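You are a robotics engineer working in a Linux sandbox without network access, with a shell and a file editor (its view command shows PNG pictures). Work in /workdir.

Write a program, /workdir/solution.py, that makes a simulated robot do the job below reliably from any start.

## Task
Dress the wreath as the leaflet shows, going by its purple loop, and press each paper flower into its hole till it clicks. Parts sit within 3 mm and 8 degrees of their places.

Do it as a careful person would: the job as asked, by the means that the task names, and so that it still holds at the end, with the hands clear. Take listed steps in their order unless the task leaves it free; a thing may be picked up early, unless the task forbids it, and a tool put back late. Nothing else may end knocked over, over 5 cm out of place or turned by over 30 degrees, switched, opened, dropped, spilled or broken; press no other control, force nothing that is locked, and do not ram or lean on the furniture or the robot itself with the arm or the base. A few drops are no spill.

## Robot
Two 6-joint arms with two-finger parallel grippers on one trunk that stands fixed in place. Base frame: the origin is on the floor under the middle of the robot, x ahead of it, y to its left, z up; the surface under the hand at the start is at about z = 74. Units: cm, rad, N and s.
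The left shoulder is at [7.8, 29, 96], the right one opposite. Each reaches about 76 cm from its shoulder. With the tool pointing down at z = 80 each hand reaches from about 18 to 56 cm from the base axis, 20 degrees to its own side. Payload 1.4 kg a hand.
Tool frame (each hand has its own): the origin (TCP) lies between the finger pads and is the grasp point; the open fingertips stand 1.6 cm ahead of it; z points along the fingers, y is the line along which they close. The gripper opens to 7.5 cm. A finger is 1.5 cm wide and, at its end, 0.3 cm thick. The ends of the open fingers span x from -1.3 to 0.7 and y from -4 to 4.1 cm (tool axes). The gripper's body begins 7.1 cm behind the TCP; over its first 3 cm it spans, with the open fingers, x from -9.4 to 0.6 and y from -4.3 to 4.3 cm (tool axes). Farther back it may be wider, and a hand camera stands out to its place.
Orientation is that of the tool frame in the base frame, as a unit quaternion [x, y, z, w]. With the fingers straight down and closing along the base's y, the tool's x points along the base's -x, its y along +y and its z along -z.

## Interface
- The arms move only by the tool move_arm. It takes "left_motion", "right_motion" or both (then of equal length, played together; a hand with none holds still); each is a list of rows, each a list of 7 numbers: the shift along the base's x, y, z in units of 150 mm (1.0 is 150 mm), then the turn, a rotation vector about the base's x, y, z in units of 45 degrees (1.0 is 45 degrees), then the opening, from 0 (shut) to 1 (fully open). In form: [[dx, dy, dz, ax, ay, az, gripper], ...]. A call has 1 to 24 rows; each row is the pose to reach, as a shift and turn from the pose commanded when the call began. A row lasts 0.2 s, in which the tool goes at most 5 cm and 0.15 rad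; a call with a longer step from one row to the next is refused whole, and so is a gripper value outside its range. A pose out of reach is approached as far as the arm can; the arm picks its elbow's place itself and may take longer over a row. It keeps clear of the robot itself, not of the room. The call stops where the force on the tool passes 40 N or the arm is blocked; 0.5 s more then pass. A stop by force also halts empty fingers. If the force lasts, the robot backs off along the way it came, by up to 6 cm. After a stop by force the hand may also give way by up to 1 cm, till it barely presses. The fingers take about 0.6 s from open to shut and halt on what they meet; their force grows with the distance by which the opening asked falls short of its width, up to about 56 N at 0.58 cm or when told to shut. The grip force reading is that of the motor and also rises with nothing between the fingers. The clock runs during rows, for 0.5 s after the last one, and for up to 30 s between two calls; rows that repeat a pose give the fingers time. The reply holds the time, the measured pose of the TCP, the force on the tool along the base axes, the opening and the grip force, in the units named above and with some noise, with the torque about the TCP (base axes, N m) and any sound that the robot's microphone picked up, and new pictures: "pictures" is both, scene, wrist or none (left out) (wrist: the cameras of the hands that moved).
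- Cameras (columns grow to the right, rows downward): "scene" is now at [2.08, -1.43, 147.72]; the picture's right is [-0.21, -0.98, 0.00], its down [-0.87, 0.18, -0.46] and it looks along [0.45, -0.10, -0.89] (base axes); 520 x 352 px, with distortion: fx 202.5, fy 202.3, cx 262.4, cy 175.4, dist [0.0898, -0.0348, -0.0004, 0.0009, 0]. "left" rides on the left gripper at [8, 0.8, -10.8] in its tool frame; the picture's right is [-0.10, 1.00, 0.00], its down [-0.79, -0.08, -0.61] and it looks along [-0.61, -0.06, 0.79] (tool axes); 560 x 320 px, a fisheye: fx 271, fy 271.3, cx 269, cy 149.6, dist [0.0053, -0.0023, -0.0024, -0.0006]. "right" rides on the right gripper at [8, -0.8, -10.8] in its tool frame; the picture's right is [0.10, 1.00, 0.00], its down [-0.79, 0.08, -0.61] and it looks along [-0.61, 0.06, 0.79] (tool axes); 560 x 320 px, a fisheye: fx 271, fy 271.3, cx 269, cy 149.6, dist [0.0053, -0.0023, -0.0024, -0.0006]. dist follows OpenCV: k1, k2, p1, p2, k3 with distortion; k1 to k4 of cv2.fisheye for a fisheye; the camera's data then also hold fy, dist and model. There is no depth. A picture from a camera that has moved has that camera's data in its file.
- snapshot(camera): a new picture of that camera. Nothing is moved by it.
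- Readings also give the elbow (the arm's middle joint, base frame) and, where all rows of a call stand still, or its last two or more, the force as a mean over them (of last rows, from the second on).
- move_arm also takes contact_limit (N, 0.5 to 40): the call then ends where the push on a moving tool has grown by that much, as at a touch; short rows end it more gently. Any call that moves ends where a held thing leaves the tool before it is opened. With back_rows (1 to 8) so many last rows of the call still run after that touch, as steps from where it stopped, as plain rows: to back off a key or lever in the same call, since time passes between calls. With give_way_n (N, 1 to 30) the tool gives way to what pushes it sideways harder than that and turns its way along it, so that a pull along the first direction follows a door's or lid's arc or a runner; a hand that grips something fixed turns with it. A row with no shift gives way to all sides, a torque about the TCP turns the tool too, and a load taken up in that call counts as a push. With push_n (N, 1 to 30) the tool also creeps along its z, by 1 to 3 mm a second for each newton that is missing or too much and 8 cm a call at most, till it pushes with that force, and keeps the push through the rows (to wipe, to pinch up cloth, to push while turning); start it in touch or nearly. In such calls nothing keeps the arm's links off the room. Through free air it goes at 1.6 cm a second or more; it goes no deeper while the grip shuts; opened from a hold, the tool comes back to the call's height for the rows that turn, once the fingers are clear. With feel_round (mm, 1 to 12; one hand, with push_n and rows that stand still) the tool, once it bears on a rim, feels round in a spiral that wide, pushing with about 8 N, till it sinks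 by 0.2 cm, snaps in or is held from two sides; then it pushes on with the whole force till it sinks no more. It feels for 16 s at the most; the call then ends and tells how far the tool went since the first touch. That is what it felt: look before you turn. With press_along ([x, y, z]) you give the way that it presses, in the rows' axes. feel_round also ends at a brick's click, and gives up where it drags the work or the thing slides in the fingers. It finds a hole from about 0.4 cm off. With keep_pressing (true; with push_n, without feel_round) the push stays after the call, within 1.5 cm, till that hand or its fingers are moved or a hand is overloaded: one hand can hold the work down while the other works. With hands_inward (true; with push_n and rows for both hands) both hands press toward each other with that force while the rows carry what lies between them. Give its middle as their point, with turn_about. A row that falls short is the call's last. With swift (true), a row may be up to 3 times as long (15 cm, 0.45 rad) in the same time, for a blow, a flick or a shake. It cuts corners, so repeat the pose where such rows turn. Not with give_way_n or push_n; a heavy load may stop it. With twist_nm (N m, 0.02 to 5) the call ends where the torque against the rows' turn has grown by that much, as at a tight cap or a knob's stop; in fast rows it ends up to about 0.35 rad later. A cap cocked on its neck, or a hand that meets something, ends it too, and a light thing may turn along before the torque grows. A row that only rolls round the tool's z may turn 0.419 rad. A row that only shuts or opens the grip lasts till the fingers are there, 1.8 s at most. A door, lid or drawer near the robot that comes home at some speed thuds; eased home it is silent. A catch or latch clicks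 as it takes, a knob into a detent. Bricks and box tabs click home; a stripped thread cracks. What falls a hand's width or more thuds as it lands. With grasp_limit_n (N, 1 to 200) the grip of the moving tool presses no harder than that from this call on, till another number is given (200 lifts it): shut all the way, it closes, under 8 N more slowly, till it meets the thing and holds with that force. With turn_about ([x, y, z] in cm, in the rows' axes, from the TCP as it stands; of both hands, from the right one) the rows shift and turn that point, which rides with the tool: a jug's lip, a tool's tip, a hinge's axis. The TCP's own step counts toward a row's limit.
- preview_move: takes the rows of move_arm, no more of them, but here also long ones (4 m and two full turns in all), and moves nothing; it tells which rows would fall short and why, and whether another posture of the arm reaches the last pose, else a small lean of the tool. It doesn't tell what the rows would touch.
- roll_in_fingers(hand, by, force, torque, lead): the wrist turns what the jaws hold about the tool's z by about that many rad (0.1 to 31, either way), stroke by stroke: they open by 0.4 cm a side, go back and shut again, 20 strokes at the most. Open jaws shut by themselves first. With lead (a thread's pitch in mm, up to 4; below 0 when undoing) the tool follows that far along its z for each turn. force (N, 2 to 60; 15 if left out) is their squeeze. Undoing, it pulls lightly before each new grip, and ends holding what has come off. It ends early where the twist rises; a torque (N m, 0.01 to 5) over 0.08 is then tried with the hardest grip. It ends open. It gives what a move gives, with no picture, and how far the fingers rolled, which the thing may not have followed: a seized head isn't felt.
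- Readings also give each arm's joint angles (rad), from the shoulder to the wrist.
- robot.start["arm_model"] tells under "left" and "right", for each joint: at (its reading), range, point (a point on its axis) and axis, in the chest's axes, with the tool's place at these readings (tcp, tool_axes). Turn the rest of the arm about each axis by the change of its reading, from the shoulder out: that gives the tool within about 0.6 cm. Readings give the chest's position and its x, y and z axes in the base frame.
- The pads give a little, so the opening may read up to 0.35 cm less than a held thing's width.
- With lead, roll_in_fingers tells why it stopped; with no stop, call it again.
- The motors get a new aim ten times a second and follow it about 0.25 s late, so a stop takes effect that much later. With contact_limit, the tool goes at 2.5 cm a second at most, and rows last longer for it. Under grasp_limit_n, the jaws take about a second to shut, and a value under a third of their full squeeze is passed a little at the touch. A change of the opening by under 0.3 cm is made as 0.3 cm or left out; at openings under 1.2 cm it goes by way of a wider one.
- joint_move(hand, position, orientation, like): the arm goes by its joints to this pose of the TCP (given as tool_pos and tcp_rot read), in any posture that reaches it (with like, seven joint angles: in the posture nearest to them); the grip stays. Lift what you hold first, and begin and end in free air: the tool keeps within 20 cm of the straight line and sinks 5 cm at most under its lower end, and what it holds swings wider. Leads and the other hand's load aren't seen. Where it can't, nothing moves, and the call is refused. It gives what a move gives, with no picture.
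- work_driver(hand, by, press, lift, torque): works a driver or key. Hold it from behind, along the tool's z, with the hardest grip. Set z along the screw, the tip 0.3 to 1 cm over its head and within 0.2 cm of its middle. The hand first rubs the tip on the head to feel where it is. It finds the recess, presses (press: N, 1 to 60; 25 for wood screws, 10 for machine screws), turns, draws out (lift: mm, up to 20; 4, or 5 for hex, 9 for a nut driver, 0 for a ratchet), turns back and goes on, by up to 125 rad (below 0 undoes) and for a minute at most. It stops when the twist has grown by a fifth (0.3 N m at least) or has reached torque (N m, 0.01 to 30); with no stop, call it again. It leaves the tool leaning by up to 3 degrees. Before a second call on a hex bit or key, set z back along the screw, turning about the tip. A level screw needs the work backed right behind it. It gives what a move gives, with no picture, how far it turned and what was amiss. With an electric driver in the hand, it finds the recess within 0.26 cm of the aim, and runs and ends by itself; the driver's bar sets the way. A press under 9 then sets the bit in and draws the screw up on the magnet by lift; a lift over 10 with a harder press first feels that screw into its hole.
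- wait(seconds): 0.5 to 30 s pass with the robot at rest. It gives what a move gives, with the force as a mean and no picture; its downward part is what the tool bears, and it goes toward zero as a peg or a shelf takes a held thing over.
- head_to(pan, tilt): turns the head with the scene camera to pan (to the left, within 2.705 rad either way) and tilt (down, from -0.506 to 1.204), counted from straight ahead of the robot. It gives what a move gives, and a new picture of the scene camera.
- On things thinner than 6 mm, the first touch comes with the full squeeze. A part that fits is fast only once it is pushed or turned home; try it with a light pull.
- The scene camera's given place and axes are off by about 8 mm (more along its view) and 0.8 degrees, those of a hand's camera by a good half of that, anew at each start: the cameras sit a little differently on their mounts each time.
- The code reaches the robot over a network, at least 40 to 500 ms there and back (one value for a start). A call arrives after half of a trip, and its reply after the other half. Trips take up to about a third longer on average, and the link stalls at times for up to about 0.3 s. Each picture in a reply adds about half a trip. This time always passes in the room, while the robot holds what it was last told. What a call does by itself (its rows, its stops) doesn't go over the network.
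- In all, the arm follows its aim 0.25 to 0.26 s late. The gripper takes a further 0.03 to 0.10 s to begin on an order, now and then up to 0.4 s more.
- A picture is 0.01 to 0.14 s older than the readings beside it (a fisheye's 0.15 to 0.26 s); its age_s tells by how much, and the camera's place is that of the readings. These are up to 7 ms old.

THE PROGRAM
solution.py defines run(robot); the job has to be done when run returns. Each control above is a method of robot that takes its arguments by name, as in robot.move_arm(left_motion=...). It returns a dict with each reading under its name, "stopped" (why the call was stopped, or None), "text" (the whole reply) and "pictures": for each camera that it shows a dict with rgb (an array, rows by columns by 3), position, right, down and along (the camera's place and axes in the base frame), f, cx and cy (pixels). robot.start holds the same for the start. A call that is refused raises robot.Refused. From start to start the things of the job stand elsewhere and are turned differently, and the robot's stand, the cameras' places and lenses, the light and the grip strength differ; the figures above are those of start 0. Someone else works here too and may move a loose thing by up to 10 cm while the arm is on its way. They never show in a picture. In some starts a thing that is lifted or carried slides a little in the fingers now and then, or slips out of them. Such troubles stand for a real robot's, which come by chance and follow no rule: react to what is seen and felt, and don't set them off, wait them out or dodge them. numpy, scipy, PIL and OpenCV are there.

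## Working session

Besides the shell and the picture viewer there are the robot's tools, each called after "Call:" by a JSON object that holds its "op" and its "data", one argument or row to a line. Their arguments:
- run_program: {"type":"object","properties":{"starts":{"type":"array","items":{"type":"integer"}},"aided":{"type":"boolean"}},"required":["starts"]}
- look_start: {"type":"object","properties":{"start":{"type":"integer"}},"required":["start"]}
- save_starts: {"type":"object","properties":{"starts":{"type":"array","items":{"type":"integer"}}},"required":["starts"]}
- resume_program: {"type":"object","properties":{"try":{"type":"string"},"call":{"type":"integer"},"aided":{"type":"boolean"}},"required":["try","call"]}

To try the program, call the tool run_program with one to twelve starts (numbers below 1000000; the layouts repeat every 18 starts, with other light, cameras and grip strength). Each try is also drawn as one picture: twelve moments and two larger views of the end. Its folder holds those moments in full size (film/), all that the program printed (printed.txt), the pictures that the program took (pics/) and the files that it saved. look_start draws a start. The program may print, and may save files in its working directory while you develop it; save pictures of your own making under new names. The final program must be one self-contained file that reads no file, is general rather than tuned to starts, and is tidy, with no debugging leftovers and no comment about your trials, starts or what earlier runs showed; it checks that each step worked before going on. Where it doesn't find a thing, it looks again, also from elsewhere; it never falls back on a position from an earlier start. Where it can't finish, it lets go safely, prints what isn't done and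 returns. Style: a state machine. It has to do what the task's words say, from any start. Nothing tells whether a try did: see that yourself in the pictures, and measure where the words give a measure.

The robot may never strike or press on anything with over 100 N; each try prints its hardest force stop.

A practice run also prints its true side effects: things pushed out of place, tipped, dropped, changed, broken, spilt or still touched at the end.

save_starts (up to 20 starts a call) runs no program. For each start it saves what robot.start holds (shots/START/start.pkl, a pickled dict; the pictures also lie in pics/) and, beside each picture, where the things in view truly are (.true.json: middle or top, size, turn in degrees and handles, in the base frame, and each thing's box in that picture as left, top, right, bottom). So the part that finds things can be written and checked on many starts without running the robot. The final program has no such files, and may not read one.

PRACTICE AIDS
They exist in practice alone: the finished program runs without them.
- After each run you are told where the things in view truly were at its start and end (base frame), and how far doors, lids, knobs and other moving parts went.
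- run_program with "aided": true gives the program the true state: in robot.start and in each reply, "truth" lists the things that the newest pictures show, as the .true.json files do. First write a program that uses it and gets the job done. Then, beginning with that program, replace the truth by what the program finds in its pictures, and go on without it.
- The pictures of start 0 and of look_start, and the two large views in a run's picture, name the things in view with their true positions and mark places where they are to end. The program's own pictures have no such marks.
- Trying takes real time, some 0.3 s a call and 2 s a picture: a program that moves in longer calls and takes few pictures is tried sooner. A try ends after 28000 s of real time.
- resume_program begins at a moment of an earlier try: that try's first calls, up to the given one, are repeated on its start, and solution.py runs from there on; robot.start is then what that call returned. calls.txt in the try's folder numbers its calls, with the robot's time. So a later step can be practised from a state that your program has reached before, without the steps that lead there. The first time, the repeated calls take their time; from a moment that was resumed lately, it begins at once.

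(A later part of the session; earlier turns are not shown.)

```bash
cd /workdir; cat src/p4_wreath.py src/p5_flowers.py src/p6_survey.py
```

```text
# ---------------------------------------------------------------- wreath and calibration

PITCH = 2 * np.pi / HOLES


def hole_places(ring):
    """The holes, clockwise from the loop, of a ring given as x, y and the loop's bearing."""
    a = ring[2] - PITCH * (np.arange(HOLES) + 0.5)
    return np.c_[ring[0] + RING_RADIUS * np.cos(a), ring[1] + RING_RADIUS * np.sin(a), np.full(HOLES, RING_TOP)]


def number_eyelets(view, loop):
    """Pixels and numbers of the eyelets in a view of most of the ring, wherever that lies."""
    pixels = find_eyelets(view)
    if len(pixels) < 7:
        return None
    P = view.on_level(pixels, RING_TOP)[:, :2]
    trios = P[np.array(list(itertools.combinations(range(len(P)), 3)))]
    chords = trios[:, 1:] - trios[:, :1]
    centres = trios[:, 0] + apply(np.linalg.pinv(chords), (chords ** 2).sum(-1) / 2)
    radii = norm(centres - trios[:, 0])
    misses = np.abs(norm(P - centres[:, None]) - radii[:, None])
    best = np.argmin(np.minimum(misses, 0.7).sum(1) + 99 * (np.abs(radii / RING_RADIUS - 1) > 0.2))
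    near = misses[best] < 0.9
    pixels, steps = pixels[near], (loop - bearing(P[near] - centres[best])) / PITCH - 0.5
    phase = np.angle(np.exp(2j * np.pi * steps).sum()) / (2 * np.pi)
    numbers = np.round(steps - phase).astype(int) % HOLES
    ring = np.r_[centres[best], loop - phase * PITCH]
    while len(numbers) >= 7:
        holes = hole_places(ring)[numbers] - view.position
        fit = least_squares(lambda x: (view.pixels((holes - x[:3]) @ turn(x[3:]) @ view.axes) - pixels).ravel(),
                            np.zeros(6), loss="soft_l1", f_scale=0.5)
        errors = norm(fit.fun.reshape(-1, 2))
        if errors.max() < 0.8:
            return pixels, numbers, ring
        pixels, numbers = np.delete(pixels, errors.argmax(), 0), np.delete(numbers, errors.argmax())
    return None


def find_fingertips(views):
    """Pixels of the two open fingertips: what stays grey while the background changes."""
    arm, view, zoom = views[0].arm, views[0], 4
    place, axes = arm.mount
    stack = np.array([v.rgb for v in views], np.float32)
    warmth = np.median((stack.max(-1) - stack[..., 2]) / (stack.max(-1) + 10), 0)
    tips = []
    for tip in FINGERTIPS:
        guess = view.pixels((tip - place) @ axes)
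        back = unit(view.pixels((tip - [0, 0, 1.5] - place) @ axes) - guess)
        x, y = (guess - 36).astype(int)
        crop = cv2.resize(warmth[y:y + 90, x:x + 72], None, fx=zoom, fy=zoom, interpolation=cv2.INTER_CUBIC)
        _, labels, stats, _ = cv2.connectedComponentsWithStats((crop < np.percentile(crop, [5, 60]).mean()).astype(np.uint8))
        finger = (np.argwhere(labels == 1 + stats[1:, 4].argmax())[:, ::-1] - 1.5) / zoom + [x, y]
        depth = finger @ back
        end = np.sort(depth)[8]
        middle = finger[depth < end + 4].mean(0)
        tips.append(middle + back * (end - middle @ back))
    return np.array(tips)


def fit_arm(arm, sights, tips=None):
    """Fit an arm's errors to sights of the ring: (view, pixels, numbers, ring as first seen).

    The ring may have been moved once between two of them. Gives its last pose and the misfit in pixels."""
    count = len(arm.SPREAD)
    usual = arm.chain.inverse(np.array([32.0, 20.0 * arm.sense, 92.0]), stance(0.0, 0.0))

    def misses(x, moved_at):
        errors, out = x[:count] * arm.SPREAD, []
        for i, (view, pixels, numbers, _) in enumerate(sights):
            position, axes = arm.camera(view.angles, view.heading, errors)
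            ring = x[count:count + 3] + (x[count + 3:] if i < moved_at else 0)
            miss = view.pixels((hole_places(ring)[numbers] - position) @ axes) - pixels
            out.append((miss - 0.8 * miss.mean(0)).ravel() / 0.3)
        if tips is not None:
            place, axes = arm.camera_mount(errors)
            out.append((sights[0][0].pixels((FINGERTIPS - place) @ axes) - tips).ravel() / 1.5)
        out.append((arm.pose(usual, 0.0, errors)[0] - arm.chain.forward(usual)[0]) / 0.6)  # the readings' own claim
        return np.concatenate(out + [x[:count], x[count + 3:] * [0.1, 0.1, 10]])

    def fit(moved_at):
        start = np.r_[arm.errors / arm.SPREAD, sights[-1][3], 0, 0, 0]
        return least_squares(misses, start, args=(moved_at,), max_nfev=15)

    best = fit(0)
    if np.mean(best.fun ** 2) > 1.5:
        best = min([best] + [fit(i) for i in range(1, len(sights))], key=lambda f: f.cost + 30 * f.x[-3:].any())
    arm.errors = best.x[:count] * arm.SPREAD
    return best.x[count:count + 3], np.sqrt(np.mean(best.fun ** 2))


# ---------------------------------------------------------------- flowers

def direction(tilt, azimuth):
    return np.stack([np.sin(tilt) * np.cos(azimuth), np.sin(tilt) * np.sin(azimuth), np.cos(tilt)], -1)


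def lathe(profile, tip, axis, count=16):
    """Points on the circles of a profile, for one pose or an array of them."""
    side = unit(np.cross(axis, [0.8, 0.6, 0.1]))[..., None, :]
    height, angle = grid(np.arange(len(profile)), np.arange(count) * 2 * np.pi / count)
    spokes = np.cos(angle)[:, None] * side + np.sin(angle)[:, None] * np.cross(axis[..., None, :], side)
    return tip[..., None, :] + profile[height, :1] * axis[..., None, :] + profile[height, 1:] * spokes


class Glimpse:
    """The part of a view that shows one flower."""

    SPOTS = np.stack(grid(*[np.linspace(-3.2, 3.2, 33)] * 2), -1)  # cm, across the line of sight
    NORMALS = rot(2, np.arange(32) * np.pi / 16)[:, :2, 0].T

    def __init__(self, view, colour, guess, doubt=0.1, reaches=(3.2, 2.8, 2.6, 2.6, 2.6)):
        self.kind, self.eye = KINDS[colour], view.position
        self.doubt = doubt  # how far off the camera's pose may be
        self.range = norm(guess - self.eye)
        tint = view.tints[colour] * view.clear
        for reach in reaches:
            self.ray = unit(guess - self.eye)
            self.across = np.linalg.svd(self.ray[None])[2][1:]
            pixels = view.project(guess + self.SPOTS @ self.across)
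            bloom = sample(tint, pixels) ** 3 * (norm(self.SPOTS) < reach)
            guess = guess + bloom @ self.SPOTS @ self.across / (bloom.sum() + 0.1)
        self.clear = sample(view.clear, pixels)
        self.seen = np.array([sample(view.tints[name], pixels) for name in (colour, "calyx")]) * self.clear
        self.good = 30 < bloom.sum() < 500 and self.clear[norm(self.SPOTS) < 2].mean() > 0.6

    def cover(self, points, swell=0.0):
        """The silhouette of the points' convex hull, widened by the swell."""
        flat = self.range * ((points - self.eye) @ self.across.T) / ((points - self.eye) @ self.ray)[..., None]
        outside = (self.SPOTS @ self.NORMALS - (flat @ self.NORMALS).max(-2, keepdims=True)).max(-1)
        return 0.5 - 0.5 * np.tanh((outside - swell) / 0.2)

    def draw(self, waist, axis, swell=0.0):
        """Where bloom and calyx would show, for flowers in these poses."""
        tip = waist - self.kind.waist * axis
        bloom, calyx = self.cover(lathe(self.kind.bloom, tip, axis), swell), self.cover(lathe(CALYX_PROFILE, tip, axis))
        below = 0.5 + 0.5 * np.tanh(axis @ self.ray / 0.1)[..., None]
        return np.stack([bloom * (1 - calyx * below), calyx * (1 - bloom * (1 - below))], -2) * self.clear


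def fit_flower(glimpses, guess, oddness):
    """The waist and axis that explain the glimpses best, allowing for how odd a pose is.

    Also gives how far the last glimpse is off, and how much of the drawing shows in the worst one."""
    across = np.vstack([g.across for g in glimpses])
    sights = np.concatenate([g.across @ g.eye for g in glimpses])
    waist = np.linalg.solve(across.T @ across + 0.003 * np.eye(3), sights @ across + 0.003 * guess)
    slips = sights - across @ waist  # each view may be a little off
    seen, doubts = np.array([g.seen for g in glimpses]), np.repeat([g.doubt for g in glimpses], 2)

    def draw(waist, axis, swell, slips):
        return np.stack([g.draw(waist + slip @ g.across, axis, swell) for g, slip in zip(glimpses, slips.reshape(-1, 2))], -3)

    def misses(x):
        return np.r_[(draw(x[:3], unit(x[3:6]), x[6], x[7:]) - seen).ravel(),
                     (x[:3] - guess) / 3, 10 * (norm(x[3:6]) - 1), x[6] / 0.3, x[7:] / doubts]

    count = np.arange(150)
    axes = direction(np.arccos(1 - count / 74.5), 2.4 * count)
    costs = ((draw(waist, axes, 0.0, slips) - seen) ** 2).sum((1, 2, 3))
    first = axes[costs.argmin()]
    second = axes[np.argmin(costs + 1e6 * (axes @ first > 0.8))]
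    fits = [least_squares(misses, np.r_[waist, axis, 0, slips], max_nfev=12, ftol=1e-3) for axis in (first, second, UP)]
    x = min(fits, key=lambda fit: fit.cost + oddness(fit.x[:3], unit(fit.x[3:6]))).x
    drawn = draw(x[:3], unit(x[3:6]), x[6], x[7:])
    return x[:3], unit(x[3:6]), x[-2:] @ across[-2:], ((drawn * seen).sum((1, 2)) / (drawn ** 2).sum((1, 2))).min()


def outline(pixels, spacing=1.0):
    """Evenly spaced points round a convex hull, with their outward normals."""
    hull = cv2.convexHull(pixels.astype(np.float32))[:, 0]
    hull = np.vstack([hull, hull[:1]])
    run = np.r_[0, np.cumsum(norm(np.diff(hull, axis=0)))]
    at = np.arange(0, run[-1], spacing)
    points = np.c_[np.interp(at, run, hull[:, 0]), np.interp(at, run, hull[:, 1])]
    along = unit(np.roll(points, -1, 0) - np.roll(points, 1, 0))
    return points, along[:, ::-1] * [1, -1]


def landmarks(view, tip, axis):
    """Pixels of a peg's tip and of the point of its collar's rim that is nearest to the camera."""
    toward = view.position - tip
    rim = tip + COLLAR_PROFILE[0] @ [axis, unit(toward - (toward @ axis) * axis)]
    return view.project(np.array([tip, rim]))


def locate_peg(view, tip, axis, reach=8):
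    """The landmarks of a peg near where it is expected, from the edges of collar and peg, and their strength."""
    r, g, b = cv2.split(cv2.GaussianBlur(view.rgb, (0, 0), 0.6))
    image = np.dstack([np.sqrt(r + g + b) / 5, 10 * (g - r) / (g + r + 20), 6 * (g - b) / (g + b + 20)])
    end, rim = landmarks(view, tip, axis)
    up = unit(rim - end)

    def edges(profile):
        points, normals = outline(view.project(lathe(profile, tip, axis)))
        lower = normals @ up < 0.3
        return points[lower], normals[lower]

    def steps(points, normals):
        return sample(image, points + normals) - sample(image, points - normals)

    points, normals = edges(COLLAR_PROFILE)
    shifts = np.stack(grid(*[np.arange(-reach, reach + 0.1, 0.5)] * 2), -1)
    shift = shifts[np.argmax(np.tanh(steps(points + shifts[:, None], normals)[..., 0]).mean(1) - 0.002 * norm(shifts) ** 2)]
    points, normals = edges(PEG_PROFILE)
    share = np.clip((rim - points) @ up / (norm(rim - end) - 3), 0, 1)[:, None]
    across, swing, along = grid(np.arange(-1.5, 1.6, 0.5), np.arange(-3, 3.1, 0.25), np.arange(-7, 5.1, 0.25))
    side = up[::-1] * [1, -1]
    moved = points + shift + (across[:, None, None] + swing[:, None, None] * share) * side + along[:, None, None] * share * up
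    inside = sample(image, moved - 1.5 * normals)[..., 1:]  # a peg has one hue throughout
    strength = (np.tanh(norm(steps(moved, normals))) - 0.6 * np.tanh(norm(inside - inside.mean(1, keepdims=True)))).mean(1)
    best = np.argmax(strength - 0.01 * across ** 2 - 0.002 * swing ** 2 - 0.0005 * along ** 2)
    return np.array([end + (across[best] + swing[best]) * side + along[best] * up, rim]) + shift, strength[best]


def leafiness(view):
    r, g, _ = cv2.split(view.rgb)
    return np.clip(10 * (g - r) / (g + r + 10), 0, 1)


def locate_eyelet(view, hole, tip, axis, reach):
    """The middle of the eyelet near a place, behind a held flower, and how much of its rim shows."""
    green = leafiness(view)
    image = np.dstack([green, 1 - green])
    for profile in (PEG_PROFILE + [-0.05, 0.06], np.vstack([PEG_PROFILE[2:] + [0, 0.06], COLLAR_PROFILE]), CALYX_PROFILE):
        cv2.fillConvexPoly(image, cv2.convexHull(view.project(lathe(profile, tip, axis)).round().astype(np.int32)), (0, 0))
    spots = lifted(np.stack(grid(*[np.arange(-reach, reach, 0.04)] * 2), -1), 0)
    spots = spots[norm(spots) < reach]
    probes = hole + spots[:, None] + lifted(circle([0.75, 0.53, 0.15], 24), 0)
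    around, rim, middle = np.split(sample(image, view.project(probes)), 3, axis=1)
    fit = (around[..., 0] * rim[..., 1]).mean(1) * (1 - middle[..., 0].mean(1))
    best = np.argmax(fit - 0.1 * (norm(spots) / reach) ** 2)
    return hole + spots[best], fit[best]


# ---------------------------------------------------------------- the table, as seen from above

STEP = 0.25
PLAN = np.stack(np.meshgrid(np.arange(10, 100, STEP), np.arange(-90, 90, STEP), indexing="ij"), -1)


def from_above(view, image, z):
    """An image of the view, laid flat at this height."""
    return sample(image, view.project(lifted(PLAN, z)))


def on_plan(image, xy):
    return sample(image, (xy - PLAN[0, 0])[..., ::-1] / STEP)


def blur(image, cm):
    return cv2.GaussianBlur(image, (0, 0), cm / STEP)


def disc(cm):
    return cv2.getStructuringElement(cv2.MORPH_ELLIPSE, (int(cm / STEP) | 1,) * 2)


def opened(mask, cm):
    """What is left of a mask without its parts narrower than this."""
    return cv2.morphologyEx(mask.astype(np.uint8), cv2.MORPH_OPEN, disc(cm))


def patches(mask):
    """The connected parts of a mask, largest first."""
    _, labels, stats, _ = cv2.connectedComponentsWithStats(mask.astype(np.uint8))
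    return (labels == 1 + i for i in np.argsort(-stats[1:, 4]))


def peaks(image, level, reach):
    """Indices of an image's local maxima over a level, highest first."""
    found = np.argwhere((image > level) & (image >= cv2.dilate(image, disc(2 * reach))))
    return found[np.argsort(-image[tuple(found.T)])]


def find_ring(view, last=None):
    """The wreath's x, y and the bearing of its loop."""
    wood = view.tints["wood"]
    cover = blur(from_above(view, 1 - wood + view.tints["green"], RING_TOP), 0.5)
    band, bare = circle([8.5, 10.8, 13], 24), circle([3, 6, 17.5], 24)
    centre, cost = search(lambda x: (on_plan(cover, x[:, None] + bare) - on_plan(cover, x[:, None] + band)).mean(1),
                          [20, -50], [75, 50])
    radius = norm(PLAN - centre)
    purple = blur(from_above(view, view.tints["purple"], RING_TOP - 0.7), 1.0) * (np.abs(radius - 16.5) < 3)
    if cost > -0.5 or (purple.max() < 0.1 and last is None):
        return None
    if purple.max() < 0.1:
        return np.r_[centre, last[2]]
    near = norm(PLAN - PLAN[tuple(peaks(purple, 0, 1)[0])]) < 4
    return np.r_[centre, bearing(purple[near] @ (PLAN[near] - centre))]


def read_leaflet(view, ring):
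    """The colours that the leaflet shows, clockwise from its loop, or None."""
    up, y = np.meshgrid(np.arange(42, -6, -STEP), np.arange(60, -60, -STEP), indexing="ij")
    pixels = view.project(np.dstack([ring[0] + 25 + 0.35 * up, ring[1] + y, TABLE_Z + 0.94 * up]))
    r, g, b = cv2.split(blur(sample(view.rgb, pixels), 0.25) + 1)
    shares = {colour: blur(sample(view.tints[colour], pixels), 0.5) for colour in KINDS}
    leaves = cv2.morphologyEx(((g > r) & (g > 1.2 * b)).astype(np.uint8), cv2.MORPH_CLOSE, disc(4))
    for patch in itertools.islice(patches(leaves), 3):
        inside = cv2.fillConvexPoly(np.zeros(up.shape, np.float32), cv2.convexHull(np.argwhere(patch.T)), 1)
        discs = [spot[::-1] for colour in KINDS if colour != "white"
                 for spot in peaks(blur(shares[colour] * inside, 0.5), 0.3, 1.2)]
        if len(discs) < 8:
            continue
        centre, size, angle = cv2.fitEllipse(np.array(discs, np.float32))
        frame = rot(2, np.radians(angle))[:2, :2]
        shape = frame @ np.diag(size) @ frame.T / 2
        around = circle([1.3, 1.45, 1.6], 120)
        purple = sample(blur(np.minimum(r, b) / g, 0.8), centre + around @ shape).reshape(3, -1).sum(0)
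        loop = bearing(around[purple.argmax()])
        steps = (bearing((discs - np.array(centre)) @ np.linalg.inv(shape)) - loop) / PITCH - 0.5
        phase = np.exp(2j * np.pi * steps).mean()
        angles = loop + PITCH * (np.arange(HOLES) + 0.5 + np.angle(phase) / (2 * np.pi))
        spots = centre + np.c_[np.cos(angles), np.sin(angles)] @ shape
        read = np.array([sample(share, spots) for share in shares.values()])
        if phase.real > 0.4 and read.max(0).min() > 0.4:
            return [list(KINDS)[i] for i in read.argmax(0)]
    return None


def find_furnishings(view, ring):
    """Masks of the table's top and of the tall things at its back, and boxes round these.

    A box is x, y, yaw, half length, half width and top."""
    wood = from_above(view, view.tints["wood"] * (view.rgb.sum(-1) > 130), TABLE_Z) > 0.8
    wreath = norm(PLAN - ring[:2]) < 18
    top = next(patch for patch in patches(opened(wood | wreath, 3)) if patch[wreath].any())
    table = cv2.fillConvexPoly(np.zeros(top.shape, np.uint8), cv2.convexHull(np.argwhere(top.T)), 1)
    things = cv2.morphologyEx((~wood & ~wreath).astype(np.uint8), cv2.MORPH_CLOSE, disc(1.5)) * table
    tall, boxes = np.zeros_like(table), []
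    for leaflet in itertools.islice(patches(cv2.morphologyEx(things, cv2.MORPH_OPEN, np.ones((int(16 / STEP) | 1,) * 2))), 1):
        x, y = PLAN[leaflet].T
        foot = y[x < x.min() + 4]
        boxes += [[x.min() + back + 8, (foot.min() + foot.max()) / 2, 0, 8, np.ptp(foot) / 2, TABLE_Z + top]
                  for back, top in ((0.5, 6), (2, 15), (4.5, 32))]  # it leans back
        tall[leaflet] = 1
    for patch in patches(opened(things > cv2.dilate(tall, disc(2)), 5.3)):
        if PLAN[patch][:, 0].max() > ring[0] + 35:
            centre, size, angle = cv2.minAreaRect(PLAN[patch].astype(np.float32))
            boxes.append([*centre, np.radians(angle), size[0] / 2, size[1] / 2, TABLE_Z + 10])
            tall |= cv2.dilate(patch.astype(np.uint8), disc(3)) & things
    return table, tall, np.array(boxes).reshape(-1, 6)


BOARD_HOLES = BOARD_PITCH * np.stack(grid([-1.5, -0.5, 0.5, 1.5], [-0.5, 0.5]), -1)


def board_marks(view):
    """Two maps at the boards' height: the redder wood that they are made of, and dark dots."""
    r, g, b = cv2.split(blur(from_above(view, view.rgb, BOARD_TOP), 0.2) + 5)
    wood = from_above(view, view.tints["wood"] * view.clear, BOARD_TOP) > 0.9
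    wood = cv2.erode(wood.astype(np.float32), disc(1))
    red = np.log(r / g) - 0.45 * np.log(g / b)
    red = np.clip((red - blur(red * wood, 8) / (blur(wood, 8) + 1e-3)) / 0.05, -1, 1) * wood
    light = np.log(r + g + b)
    around = np.min([np.roll(light, shift, (0, 1)) for shift in circle([0.8 / STEP], 8).round().astype(int)], 0)
    return blur(red, 0.3), blur(np.clip((around - light) / 0.15, 0, 1) * (blur(wood, 1) > 0.5), 0.25)


def sharpen_board(dots, board):
    """A board's pose, drawn to the holes that show."""
    def cost(x):
        return 0.01 * norm((x - board) * [1, 1, 30]) ** 2 - on_plan(dots, placed(x, BOARD_HOLES)).sum(1)

    return search(cost, board - [2, 2, 0.1], board + [2, 2, 0.1], 3000)[0]


def find_boards(view, table, known):
    """The poses of the two boards. A known pose stands unless another fits much better."""
    red, dots = board_marks(view)
    near_dots, boards = blur(cv2.dilate(dots, disc(1.5)), 0.5), []
    inner = np.stack(grid(np.linspace(-12.5, 12.5, 9), [-5, 0, 5]), -1)
    outer = np.vstack([np.stack(grid(np.linspace(-12, 12, 9), [-7, 7]), -1), np.stack(grid([-15.5, 15], [-4, 0, 4]), -1)])

    def cost(x):
        taken = sum(9 * (norm(x[:, :2] - board[:2]) < 24) for board in boards)
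        return taken + sum(weight * on_plan(image, placed(x, points)).mean(1) for weight, image, points in
                           ((1, red, outer), (-1, red * table, inner), (-3, near_dots * table, BOARD_HOLES)))

    for _ in range(2):
        poses = np.array([search(cost, [20, -60, -1.6], [70, 60, 1.6], 30000)[0], *known])
        costs = cost(poses) - 0.4 * (np.arange(len(poses)) > 0)
        if costs.min() < -0.6:
            boards.append(sharpen_board(dots, poses[costs.argmin()]))
    return boards


def behind_body(view, z, margin):
    """Where the robot's own body hides this level from the camera."""
    points = lifted(PLAN, z)
    return body_distance(points + (view.position - points) * min(1, (PLATE_TOP - z) / (view.position[2] - z))) < margin


def find_blooms(view, allowed):
    """Strength, colour and place of every spot that looks like a bloom."""
    z, found = TABLE_Z + 2.8, []
    clear = from_above(view, view.clear, z) * ~behind_body(view, z, 0.4)
    fringe = blur(from_above(view, view.tints["purple"] + view.tints["blue"], z), 1.5)  # these mix with wood to grey
    for colour in KINDS:
        tint = (from_above(view, view.tints[colour], z) * clear).astype(np.float32)
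        spot = blur(tint, 1.0) - (2.0 * blur(tint, 3.0) + fringe if colour == "white" else 0.6 * blur(tint, 3.0))
        found += [(spot[i, j], colour, lifted(PLAN[i, j], z)) for i, j in peaks(spot, 0.15, 2.2) if allowed[i, j]]
    return sorted(found, key=lambda bloom: -bloom[0])
```

```bash
cd /workdir; cat dev/mk.sh dev/log.py dev/exp.py dev/watch.py dev/e11.py dev/e13.py; cat v/rr.py v/n.sh v/m5.py v/k2.py; cat /tmp/e.py
```

```text
#!/bin/bash
cd /workdir; cat src/p*.py dev/log.py dev/exp.py dev/watch.py "$@" > solution.py; python3 -m py_compile solution.py


# ---------------------------------------------------------------- DEV
import pickle, traceback, time
np.set_printoptions(suppress=True, linewidth=220, precision=2)
class Logged:
    def __init__(s, robot):
        s._r = robot; s.start = robot.start; s.Refused = robot.Refused; s.log = [('start', {}, robot.start)]; s.notes = []
        s.truth = robot.start.get('truth', [])
    def __getattr__(s, name):
        f = getattr(s._r, name)
        def call(**k):
            try: r = f(**k)
            except s.Refused as e:
                s.note('REFUSED', name, e); raise
            s.log.append((name, k, r))
            if r.get('truth'): s.truth = r['truth']
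            return r
        return call
    def note(s, *a):
        s.notes.append(f'{len(s.log)-1}: ' + ' '.join(str(np.round(x, 2)) if isinstance(x, (float, np.ndarray)) else str(x) for x in a))
    def save(s):
        pickle.dump(s.log, open('log.pkl', 'wb')); open('notes.txt', 'w').write('\n'.join(s.notes) + '\n')
def extra(r):
    return [l for l in r['text'].split('\n') if l and not l.startswith(('left_', 'right_', 'chest', 'head pan', 'clock', 'pictures', 'stops so far', 'stopped in', 'left joints allow', 'right joints allow'))]
def true_ring(W):
    a = np.radians(W['yaw'] + 90); return np.array([W['centre'][0] - .9 * np.cos(a), W['centre'][1] - .9 * np.sin(a), a])
def calibrate_truth(link, R, side):
    arm = link.arms[side]
    W = [t for t in R.start['truth'] if 'leafy' in t['name']][0]; ring = true_ring(W)
    c = np.r_[ring[:2], RING_TOP]; rng = np.random.default_rng(0); n = 3000
    Rt = stance(bearing(c - arm.chain.base) + rng.uniform(-1.5, 1.5, n), rng.uniform(-.4, .7, n)) @ rot(2, rng.uniform(-.7, .7, n))
    look = unit(arm.mount[1] @ [0, -.25, 1]); p = c - apply(Rt, arm.mount[0] + look * rng.uniform(22, 36, n)[:, None])
    a = arm.solve(p, Rt); cam = p + Rt @ arm.mount[0]
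    ok = (arm.chain.room(a) > .15) & (p[:, 2] > 87) & (cam[:, 2] > 88) & (p[:, 0] < ring[0] + 8) & ((Rt @ look)[:, 2] < -.6) & (cam[:, 0] > 18)
    a = a[ok]; ch = [a[np.argmin(norm(a - a.mean(0)))]]
    for _ in range(6): ch.append(a[np.argmax(norm((a[:, None] - np.array(ch)) * [2, 2, 2, 1, 1, .7]).min(1))])
    ch.sort(key=lambda a: a[5]); sights = []; views = []
    for a in ch:
        hop(arm, a, rest=4); v = arm.look(); views.append(v); m = number_eyelets(v, ring[2])
        if m: sights.append((v, *m))
    got, q = fit_arm(arm, sights, find_fingertips(views))
    ring = true_ring(near(R, c, 'leafy'))
    arm.errors[13:15] += ring[:2] - got[:2]
    R.note('calib', side, len(sights), 'q', float(q), 'ring off', (got - ring) * [1, 1, 57.3], np.degrees(arm.errors[:6]), arm.errors[6:9], arm.errors[13:])
    R.note('ERRORS', side, arm.errors.tolist())
    return ring
def hop(arm, a, rest=0):
    for lift in (0, .15, .3, .45):
        mid = (arm.angles + a) / 2 - [0, lift, lift / 2, -1.5 * lift, 0, 0]
        p, M = arm.chain.forward(np.vstack([np.linspace(arm.angles, mid, 9), np.linspace(mid, a, 9)]))
        z = np.minimum(p[:, 2], (p + M @ arm.mount[0])[:, 2])
        if z.min() > min(85, z[0] - .3, z[-1] - .3): break
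    if lift: arm.go(mid)
    return arm.go(a, rest=rest)
def park(link, side):
    arm = link.arms[side]; hop(arm, np.array([1.25 * arm.sense, -.1, 1.5, 1.5, 0, 0]))
def state(link, R, side, tag=''):
    arm = link.arms[side]; p, M = arm.pose(); r = link.state
    R.note(tag, 'p', p, 'lean', float(np.degrees(np.arccos(-M[2, 2]))), 'lag', ((arm.angles - arm.command) * 1000).round().astype(int), 'F', r[side + '_wrist_force'], 'o', r[side + '_opening'], r[side + '_gripper_force'], r['stopped'] or '', extra(r) or '')
def near(R, p, name='head'):
    T = [t for t in R.truth if name in t['name']]
    if not T: return None
    return min(T, key=lambda t: norm(np.array(t['centre']) - p))
def tell(R, p):
    t = near(R, p); W = near(R, p, 'leafy')
    if t: R.note('   truth', t['name'][:5], t['centre'], 'tilt', t['tilt'], 'foot', t['foot_top_z'][0], 'wreath', W and W['centre'][:2], W and W['yaw'])
    return t
def restore(R, run, call):
    "link as it was after that call of an earlier try"
    L = pickle.load(open(f'/workdir/runs/{run}/log.pkl', 'rb')); now = R.start; R.start = L[0][2]; link = Link(R); R.start = now
    cmd = {s: link.arms[s].chain.forward(link.arms[s].angles) for s in SIDES}
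    for name, k, r in L[1:call + 1]:
        if 'clock' in r:
            link.state = r
            for a in link.arms.values(): a.update()
        if name == 'joint_move': cmd[k['hand']] = np.array(k['position']), Rotation.from_quat(k['orientation']).as_matrix()
        for s in SIDES:
            if s + '_motion' in k:
                m = np.array(k[s + '_motion'][-1]); cmd[s] = cmd[s][0] + 15 * m[:3], turn(m[3:6] * np.pi / 4) @ cmd[s][1]; link.arms[s].grip = m[6]
    for s in SIDES: link.arms[s].command = link.arms[s].chain.inverse(*cmd[s])
    for l in open(f'/workdir/runs/{run}/notes.txt'):
        if 'ERRORS' in l: link.arms[l.split()[2]].errors = np.array(eval(l[l.index('['):]))
    R.note('restored', list(now.keys())[-6:], link.state['clock'], now.get('clock'))
    return link


import io, copy, zlib
class _Pick(pickle.Pickler):
    def persistent_id(s, o):
        if isinstance(o, Logged): return 'robot'
        if isinstance(o, type) and o.__name__ in ('Job', 'Link', 'Arm', 'Chain', 'World', 'Flower', 'Glimpse', 'Grasp', 'Kind', 'View'): return o.__name__
def freeze(job):
    b = io.BytesIO(); st = job.link.state; job.link.state = {k: v for k, v in st.items() if k != 'pictures'}
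    _Pick(b).dump(job); job.link.state = st
    return zlib.compress(b.getvalue(), 1)
def thaw(data, R):
    class U(pickle.Unpickler):
        def persistent_load(s, n): return R if n == 'robot' else globals()[n]
    return U(io.BytesIO(zlib.decompress(data))).load()
def hook(owner, name):
    def deco(f):
        old = owner[name] if isinstance(owner, dict) else getattr(owner, name)
        new = lambda *a, **k: f(old, *a, **k)
        new.__name__ = name
        if isinstance(owner, dict): owner[name] = new
        else: setattr(owner, name, new)
    return deco
deg = lambda x: int(round(float(np.degrees(x))))
def fl(f):
    return f'{f.colour} {f.waist.round(1)} ' + ('?' if f.axis is None else f't{deg(np.arccos(np.clip(f.axis[2], -1, 1)))} az{deg(bearing(f.axis))}') + f' tries {f.tries}'
def hd(h): return f'waist {h.waist.round(2)} slant {deg(slant_of(h.axis))} skew {deg(np.arcsin(h.axis[1]))} tip {h.tip.round(2)}'
def tr(R, p):
    t = near(R, p)
    return 'truth none' if not t else f"truth {t['name'][:5]} {t['centre']} t{t['tilt']}"
def watch(R):
    R.views = []
    G = globals()
    @hook(Job, 'locate')
    def _(old, s):
        ok = old(s); f = s.flower
        c = f.waist if f.axis is None else f.tip + f.kind.height / 2 * f.axis
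        R.note('   locate', ok, len(s.glimpses), fl(f), 'centre', c.round(1), tr(R, c)); return ok
    @hook(G, 'fit_flower')
    def _(old, *a):
        r = old(*a); R.note('   fit t', deg(np.arccos(r[1][2])), r[0], 'slip', r[2], 'like', float(r[3])); return r
    @hook(G, 'plan_grasp')
    def _(old, w, arm, f, *a, **k):
        g = old(w, arm, f, *a, **k); ax = f.axis @ g.R; c, r = balls(arm, arm.solve(g.p, g.R), g.p, g.R, g.opening); gap = w.distance(c) - r
        R.note('   grasp', arm.side, 'cost', float(g.cost), 'head/lean/side', [deg(x) for x in g.numbers[:3]], g.numbers[3:], 'slant', deg(slant_of(ax)), 'skew', deg(np.arcsin(ax[1])), 'gap', float(gap.min()), gap.argmin()); return g
    @hook(G, 'plan_lay_down')
    def _(old, w, arm, h, *a):
        r = old(w, arm, h, *a); R.note('   lay', float(r[0]), r[1] + r[2] @ h.waist, 'tilt', deg(np.arccos((r[2] @ h.axis)[2])), 'az', deg(bearing(r[2] @ h.axis))); return r
    @hook(G, 'see_hold')
    def _(old, v, h):
        r = old(v, h); n = r[0] if isinstance(r, tuple) else r; p, M = v.arm.pose(); c = p + M @ (n.tip + n.kind.height / 2 * n.axis)
        R.note('   hold', hd(h), '->', hd(n), 'o', v.arm.opening, 'tilt', deg(np.arccos((M @ n.axis)[2])), c.round(1), tr(R, c)); return r
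    @hook(G, 'locate_peg')
    def _(old, v, tip, axis, *a):
        r = old(v, tip, axis, *a); R.peg = (r[0] - landmarks(v, tip, axis)).ravel().round(1), round(float(r[1]), 2); return r
    @hook(G, 'see_peg')
    def _(old, v, h, **k):
        r = old(v, h, **k); R.views.append((len(R.log) - 1, 'peg', h.moved(np.zeros(6)), r and r.moved(np.zeros(6))))
        if not k or not r: p, M = v.arm.pose(); R.note('   peg', *R.peg, r and hd(r), r and f'tilt {deg(np.arccos((M @ r.axis)[2]))}', tr(R, p)[-4:])
        return r
    @hook(G, 'see_contact')
    def _(old, v, h, hole):
        r = old(v, h, hole); p, M = v.arm.pose(); F = rot(2, bearing(hole - v.position)); R.views.append((len(R.log) - 1, 'contact', h.moved(np.zeros(6)), hole)); t = near(R, p)
        R.note('   contact', 'IN' if r[2] else 'out', 'spot', np.array(r[:2]), 'believed', (p + M @ h.tip - hole) @ F, 'level', float(hole[2] - RING_TOP), 'true z', t and round(t['centre'][2] - t['size'][2] / 2 - RING_TOP, 2), tr(R, p)[-4:]); return r
    @hook(Job, 'threaded')
    def _(old, s):
        r = old(s); p, M = s.arm.pose(); t = near(R, p)
        R.note('   threaded', bool(r), s.tip() - s.mouth, 'tilt', deg(np.arccos((M @ s.hold.axis)[2])), hd(s.hold), 'true z', t and round(t['centre'][2] - t['size'][2] / 2 - RING_TOP, 2), tr(R, p)[-4:]); return r
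    @hook(Job, 'descend')
    def _(old, s, g):
        want = (s.flower.waist - g.p) @ g.R; loc = s.locate
        def locate():
            b = s.flower.waist; r = loc(); p, M = s.arm.pose()
            R.note('   lastlook', r, 'kin', (b - p) @ M - want, 'seen', (s.flower.waist - b) @ M, 'waist', (s.flower.waist - p) @ M, 'clear', float(s.glimpses[-1].clear[norm(Glimpse.SPOTS) < 2].mean()), 'elbow', float(s.arm.angles[2])); return r
        s.locate = locate; r = old(s, g); del s.locate; return r
    @hook(Arm, 'press')
    def _(old, s, point, forces, **k):
        r = old(s, point, forces, **k); f = max(forces)
        if f:
            F = s.reading('wrist_force'); s.look(); p, M = s.pose(); t = near(R, p)
            R.note('   pressed', float(f), 'lever', (s.jacobian(point)[2, 3:]).round(1), 'o', s.opening, 'true z', t and round(t['centre'][2] - t['size'][2] / 2 - RING_TOP, 2), tr(R, p)[-4:])
        return r
    @hook(G, 'fit_arm')
    def _(old, arm, sights, *a):
        r = old(arm, sights, *a); R.note('   calib', arm.side, len(sights), r[0], float(r[1]), np.degrees(arm.errors[:6]), arm.errors[6:9], arm.errors[13:]); return r
    @hook(G, 'locate_eyelet')
    def _(old, v, hole, tip, axis, reach):
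        r = old(v, hole, tip, axis, reach)
        if reach > 1: R.note('   eyelet', r[0] - hole, float(r[1]))
        return r
    @hook(World, 'stray_leaves')
    def _(old, s, v):
        r = old(s, v); W = near(R, np.zeros(3), 'leafy'); R.note('   stray', f'{r:.3f}', 'ring off', W and (s.ring - true_ring(W)) * [1, 1, 57.3]); return r
    @hook(G, 'plan_insertion')
    def _(old, w, arm, h, k):
        r = old(w, arm, h, k)
        if h.tries: R.note('   insertion', k, float(r[0]), 'heading', deg(r[1]), 'neighbours', (k - 1) % 15 in w.seated, (k + 1) % 15 in w.seated)
        return r
    @hook(Arm, 'land')
    def _(old, s, *a, **k):
        n = len(R.log); r = old(s, *a, **k); 
        if len(R.log) - n > 5: R.note('   land', len(R.log) - n, (r[3:5] * 1000).round(1))
        return r
    @hook(Link, 'call')
    def _(old, s, control, **k):
        r = old(s, control, **k); e = extra(r) if 'clock' in r else []
        if e or r.get('stopped'): R.note('   !!', control, r.get('stopped') or '', e)
        return r
def drive(R, job, state, until=None):
    R.frozen = []; t0 = time.process_time()
    try:
        for _ in range(600):
            name = state.__name__; R.frozen.append((len(R.log) - 1, name, freeze(job)))
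            R.note(name.upper(), 'clock', job.link.state['clock'], job.arm.side, fl(job.flower) if job.flower else '', 'hole', job.hole, 'cpu', round(time.process_time() - t0))
            state = state(); w = job.world
            if name == 'prepare': R.note('   pattern', w.pattern == "yellow pink white red blue yellow white pink yellow red pink yellow white blue red".split(), 'ring', w.ring, 'shift', job.scene_shift, 'order', job.order)
            if name == 'survey':
                R.note('   seated', len(w.seated), 'missing', w.missing(), 'ring', w.ring, 'boards', np.array(w.boards).ravel())
                T = [t for t in R.truth if 'head' in t['name']]; W = near(R, np.zeros(3), 'leafy')
                if W:
                    H = hole_places(true_ring(W))
                    for f in w.flowers:
                        if norm((np.array(near(R, f.waist)['centre']) - f.waist)[:2]) > 3: R.note('   ghost', fl(f))
                    for k in w.seated:
                        t = near(R, H[k])
                        if norm((np.array(t['centre']) - H[k])[:2]) > .35 or t['tilt'] > 6 or abs(t['centre'][2] - t['size'][2] / 2 - RING_TOP + PEG) > .2: R.note('   BAD SEAT', k, H[k], t)
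            if state is None or (until and until(job, name)): break
        job.finish()
    except Exception: R.note(traceback.format_exc()); print(traceback.format_exc())
    finally:
        R.note('END seated', len(job.world.seated), 'clock', job.link.state['clock']); R.save(); pickle.dump([(i, n, *[x.__dict__ if isinstance(x, Flower) else x for x in a]) for i, n, *a in R.views], open('views.pkl', 'wb')); pickle.dump(R.frozen, open('frozen.pkl', 'wb'))
def resume(R, run, call):
    i, name, data = [f for f in pickle.load(open(f'/workdir/runs/{run}/frozen.pkl', 'rb')) if f[0] == call][0]
    job = thaw(data, R); return job, getattr(job, name)
def run(robot):
    R = Logged(robot); watch(R); job = Job(R)
    drive(R, job, job.prepare, lambda j, n: n == 'survey' and j.link.state['clock'] > 2800)
import os, fcntl
def run(robot):
    s = robot.start
    side = 'left' if 'left' in s['pictures'] else 'right'
    with open('/workdir/dev/variants.txt', 'r+') as f:
        fcntl.flock(f, fcntl.LOCK_EX); V = f.read().split('\n'); f.seek(0); f.truncate(); f.write('\n'.join(V[1:]))
    def mv(rows, **k):
        r = robot.move_arm(**{side + '_motion': [[0, 0, 0, 0, 0, 0, g / 7.5] for g in rows]}, pictures='both', **k)
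        T = [t for t in r['truth'] if 'head' in t['name']]; t = min(T, key=lambda t: norm(np.array(t['centre']) - c))
        print('   ', rows, k, r['clock'], r[side + '_opening'], r[side + '_gripper_force'], extra(r), t['centre'], t['tilt'], t['yaw']); return r
    c = np.array(min((t for t in s['truth'] if 'head' in t['name']), key=lambda t: norm(np.array(t['centre']) - np.array(s['pictures'][side]['position']) - 14 * np.array(s['pictures'][side]['along'])))['centre'])
    print(side, c)
    exec(V[0])
exec(open('/workdir/v/load.py').read())
for f in ('log','exp','watch'): exec(open(f'/workdir/dev/{f}.py').read())
class Run:
    def __init__(s,name):
        s.name=name; d='/workdir/runs/'+name; s.frozen=pickle.load(open(d+'/frozen.pkl','rb')); j=s.job(10**6); s.L=[]; s.meta={}
        s.arms=j.link.arms
        for i,n,k,r,link in replay(d):
            s.L.append((n,k,r)); s.meta[i]={sd:(a.angles.copy(),a.heading.copy(),a.opening) for sd,a in link.arms.items()}
    def job(s,i): return thaw([f for f in s.frozen if f[0]<=i][-1][2],None)
    def view(s,i):
        (c,p),=s.L[i][2]['pictures'].items()
        if c=='scene': v=View(p); v.position+=s.job(i).scene_shift; return v
        a=s.arms[c]; a.angles,a.heading,o=s.meta[i][c]; a.link.state=dict(a.link.state); a.link.state[c+'_opening']=o
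        return View(p,a)
    def truth(s,i): return s.L[i][2].get('truth',[])
def u8(x): return np.clip(x,0,255).astype(np.uint8)
def views(r):
    V=pickle.load(open(f'/workdir/runs/{r.name}/views.pkl','rb'))
    return [(i,n,*[Flower(**x) if isinstance(x,dict) else x for x in a]) for i,n,*a in V]
def nearest(r,i,p,name='head'):
    T=[t for t in r.truth(i) if name in t['name']]
    return min(T,key=lambda t:norm(np.array(t['centre'])-p)) if T else None
#!/bin/bash
# v/n.sh run from to [grep]
awk -F: -v a=$2 -v b=$3 '($1+0>=a && $1+0<=b && $1 ~ /^[0-9]+$/) || $1 !~ /^[0-9]+$/' /workdir/runs/$1/notes.txt | grep -E "${4:-.}" | sed -E 's/ +/ /g; s/\[ /[/g; s/ \]/]/g; s/ cpu [0-9]+//; s/head.lean.side/hls/; s/the commanded pose is now the measured one//; s/hand out of reach, approached as far as the arm can//' | cut -c1-${W:-190}
exec(open('/workdir/v/rr.py').read())
import glob
for d in sorted(glob.glob(f'/workdir/runs/{sys.argv[1]}_*')):
    N=open(d+'/notes.txt').read()
    ev=[(int(l.split(':')[0]),l) for l in N.split('\n') if "robot's body" in l or 'passed its limit' in l]
    if not ev: continue
    L=pickle.load(open(d+'/log.pkl','rb')); fr=pickle.load(open(d+'/frozen.pkl','rb'))
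    for i,l in ev:
        j=thaw([f for f in fr if f[0]<i][-1][2],None); n,k,r=L[i]; sd='left' if 'left_motion' in k else 'right'; arm=j.link.arms[sd]
        q=i-1
        while not (L[q][0]=='joint_move' and L[q][1]['hand']==sd): q-=1
        p,M=np.array(L[q][1]['position']),Rotation.from_quat(L[q][1]['orientation']).as_matrix()
        for nn,kk,rr in L[q+1:i]:
            if sd+'_motion' in kk: m=np.array(kk[sd+'_motion'][-1]); p,M=p+15*m[:3],turn(m[3:6]*np.pi/4)@M
        m=np.array(k[sd+'_motion']); P,MM=p+15*m[:,:3],turn(m[:,3:6]*np.pi/4)@M; A=arm.chain.inverse(P,MM)
        if 'body' in l:
            c,rad=balls(arm,A,P,MM,m[0,6]*7.5); g=body_distance(c)-rad; row=int(re.search(r'row (\d+)',l)[1])-1
            print(d[-2:],i,sd,[f for f in fr if f[0]<i][-1][1],'row',row+1,'/',len(m),'gaps',g.min(1)[max(0,row-2):row+2].round(2),'end',g[-1].min().round(2),'ball',g[row].argmin(),c[row,g[row].argmin()].round(1),re.findall('short by [\d.]+',l),'o',round(m[0,6]*7.5,1))
        else:
            a=arm.chain.angles(r[sd+'_joint angles']); pp,MM=arm.pose(a); c,rad=balls(arm,a,pp,MM,m[0,6]*7.5); g=j.world.distance(c)-rad
            print(d[-2:],i,sd,'FORCE',[f for f in fr if f[0]<i][-1][1],len(m),l[16:200],'gap',g.min().round(2),g.argmin(),c[g.argmin()].round(1),r[sd+'_wrist_force'],r[sd+'_wrist_torque'],'lean',deg(np.arccos(-MM[2,2])),pp.round(1))
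exec(open('/workdir/v/rr.py').read())
name,i=sys.argv[1],int(sys.argv[2])
fr=pickle.load(open(f'/workdir/runs/{name}/frozen.pkl','rb')); j=thaw([f for f in fr if f[0]<=i][-1][2],None)
for arm in j.arms: arm.failures=[]
print(fl(j.flower))
for arm in j.arms:
      for _ in range(3):
        f=j.flower; g=plan_grasp(j.world,arm,f,j.outlook); ax=f.axis@g.R; q=arm.solve(g.p,g.R); c,r=balls(arm,q,g.p,g.R,g.opening); gap=j.world.distance(c)-r
        c,r=balls(arm,q,*arm.chain.forward(q),g.opening); bg=body_distance(c)-r
        print(arm.side,round(g.cost,1),[deg(x) for x in g.numbers[:3]],g.numbers[3:],'slant',deg(slant_of(ax)),'skew',deg(np.arcsin(ax[1])),'gap',gap.min().round(2),gap.argmin(),'body',bg.min().round(2),bg.argmin(),'q',np.degrees(q).round())
def sub(f,a,b,cnt=1):
    s=open(f).read(); assert s.count(a)>=1,(f,a); open(f,'w').write(s.replace(a,b) if cnt==0 else s.replace(a,b,cnt))
def cut(f,a,b,new):
    s=open(f).read(); i=s.index(a); j=len(s) if b is None else s.index(b,i); open(f,'w').write(s[:i]+new+s[j:])
```

```bash
cd /workdir; python3 v/m5.py 022 2>&1 | cut -c1-330
```

```text
/workdir/v/m5.py:18: SyntaxWarning: invalid escape sequence '\d'
  print(d[-2:],i,sd,[f for f in fr if f[0]<i][-1][1],'row',row+1,'/',len(m),'gaps',g.min(1)[max(0,row-2):row+2].round(2),'end',g[-1].min().round(2),'ball',g[row].argmin(),c[row,g[row].argmin()].round(1),re.findall('short by [\d.]+',l),'o',round(m[0,6]*7.5,1))
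36 929 right take row 13 / 15 gaps [4.92 2.06 0.92 0.92] end 0.92 ball 0 [ 17.4 -40.2  80.7] ['short by 0.6'] o 4.4
36 934 right take row 5 / 12 gaps [0.2  0.17 0.19 0.11] end 0.3 ball 7 [ 17.  -38.9  80.2] ['short by 0.4'] o 4.8
37 83 left take row 9 / 13 gaps [2.04 1.85 1.62 1.35] end 1.15 ball 40 [ 19.6 -17.5  88. ] ['short by 0.5'] o 7.0
39 749 right FORCE take 12 arm stopped in row 12 (right hand): the force on the tool passed its limit at 40 N (the readings are from after the stop); the commanded pose is now the measured one [] gap -0.21 19 [ 25.6 -20.9  74.9] [-0.4, -0.5, 2.5] [-0.18, -0.23, -0.14] lean 48 [ 22.7 -21.8  75.8]
45 624 left FORCE lay_down 3 arm stopped in row 1 (left hand): the force on the tool passed its limit at 40 N (the readings are from after the stop); the commanded pose is now the measured one [] gap 1.49 18 [37.3  3.3 77.9] [-1.2, 1.0, 3.0] [-0.01, -0.06, -0.06] lean 37 [39.7  4.5 79.3]
49 295 right take row 11 / 13 gaps [0.64 0.47 0.25 0.25] end 0.25 ball 6 [ 17.  -18.   79.8] ['short by 0.4'] o 5.2
49 814 left take row 5 / 12 gaps [ 0.26  0.01 -0.22 -0.06] end 0.41 ball 18 [ 16.3 -10.3  79.4] ['short by 0.9'] o 4.6
49 831 left take row 5 / 13 gaps [ 0.51  0.24 -0.03  0.03] end 0.59 ball 18 [ 16.5 -10.4  79.7] ['short by 0.6'] o 4.7
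49 867 left take row 4 / 4 gaps [0.27 0.04 0.08] end 0.08 ball 0 [16.6 -6.  80.2] ['short by 1.0'] o 5.9
49 994 left take row 5 / 12 gaps [ 0.4   0.15 -0.09  0.05] end 0.22 ball 18 [16.4 -9.8 79.3] ['short by 0.9'] o 4.4
49 1019 right take row 6 / 13 gaps [ 0.31  0.04 -0.23 -0.09] end 0.25 ball 18 [16.3 -9.1 79.7] ['short by 0.9'] o 4.5
49 1075 left take row 4 / 13 gaps [ 0.5   0.26  0.01 -0.23] end 0.41 ball 18 [16.5 -9.7 80.5] ['short by 0.5'] o 4.4
50 81 right FORCE take 12 rm stopped in row 11 (right hand): the force on the tool passed its limit at 40 N (the readings are from after the stop); the commanded pose is now the measured one [] gap 0.79 27 [ 23.9 -38.6  77.2] [0.4, 0.3, 2.0] [-0.17, -0.47, 0.15] lean 36 [ 20.3 -34.9  78.3]
50 785 right FORCE take 12 arm stopped in row 12 (right hand): the force on the tool passed its limit at 40 N (the readings are from after the stop); the commanded pose is now the measured one [] gap 1.05 19 [ 30.8 -47.8  75.3] [-0.6, 0.1, 2.6] [-0.5, 0.77, -0.46] lean 40 [ 30.9 -51.8  76.6]
```

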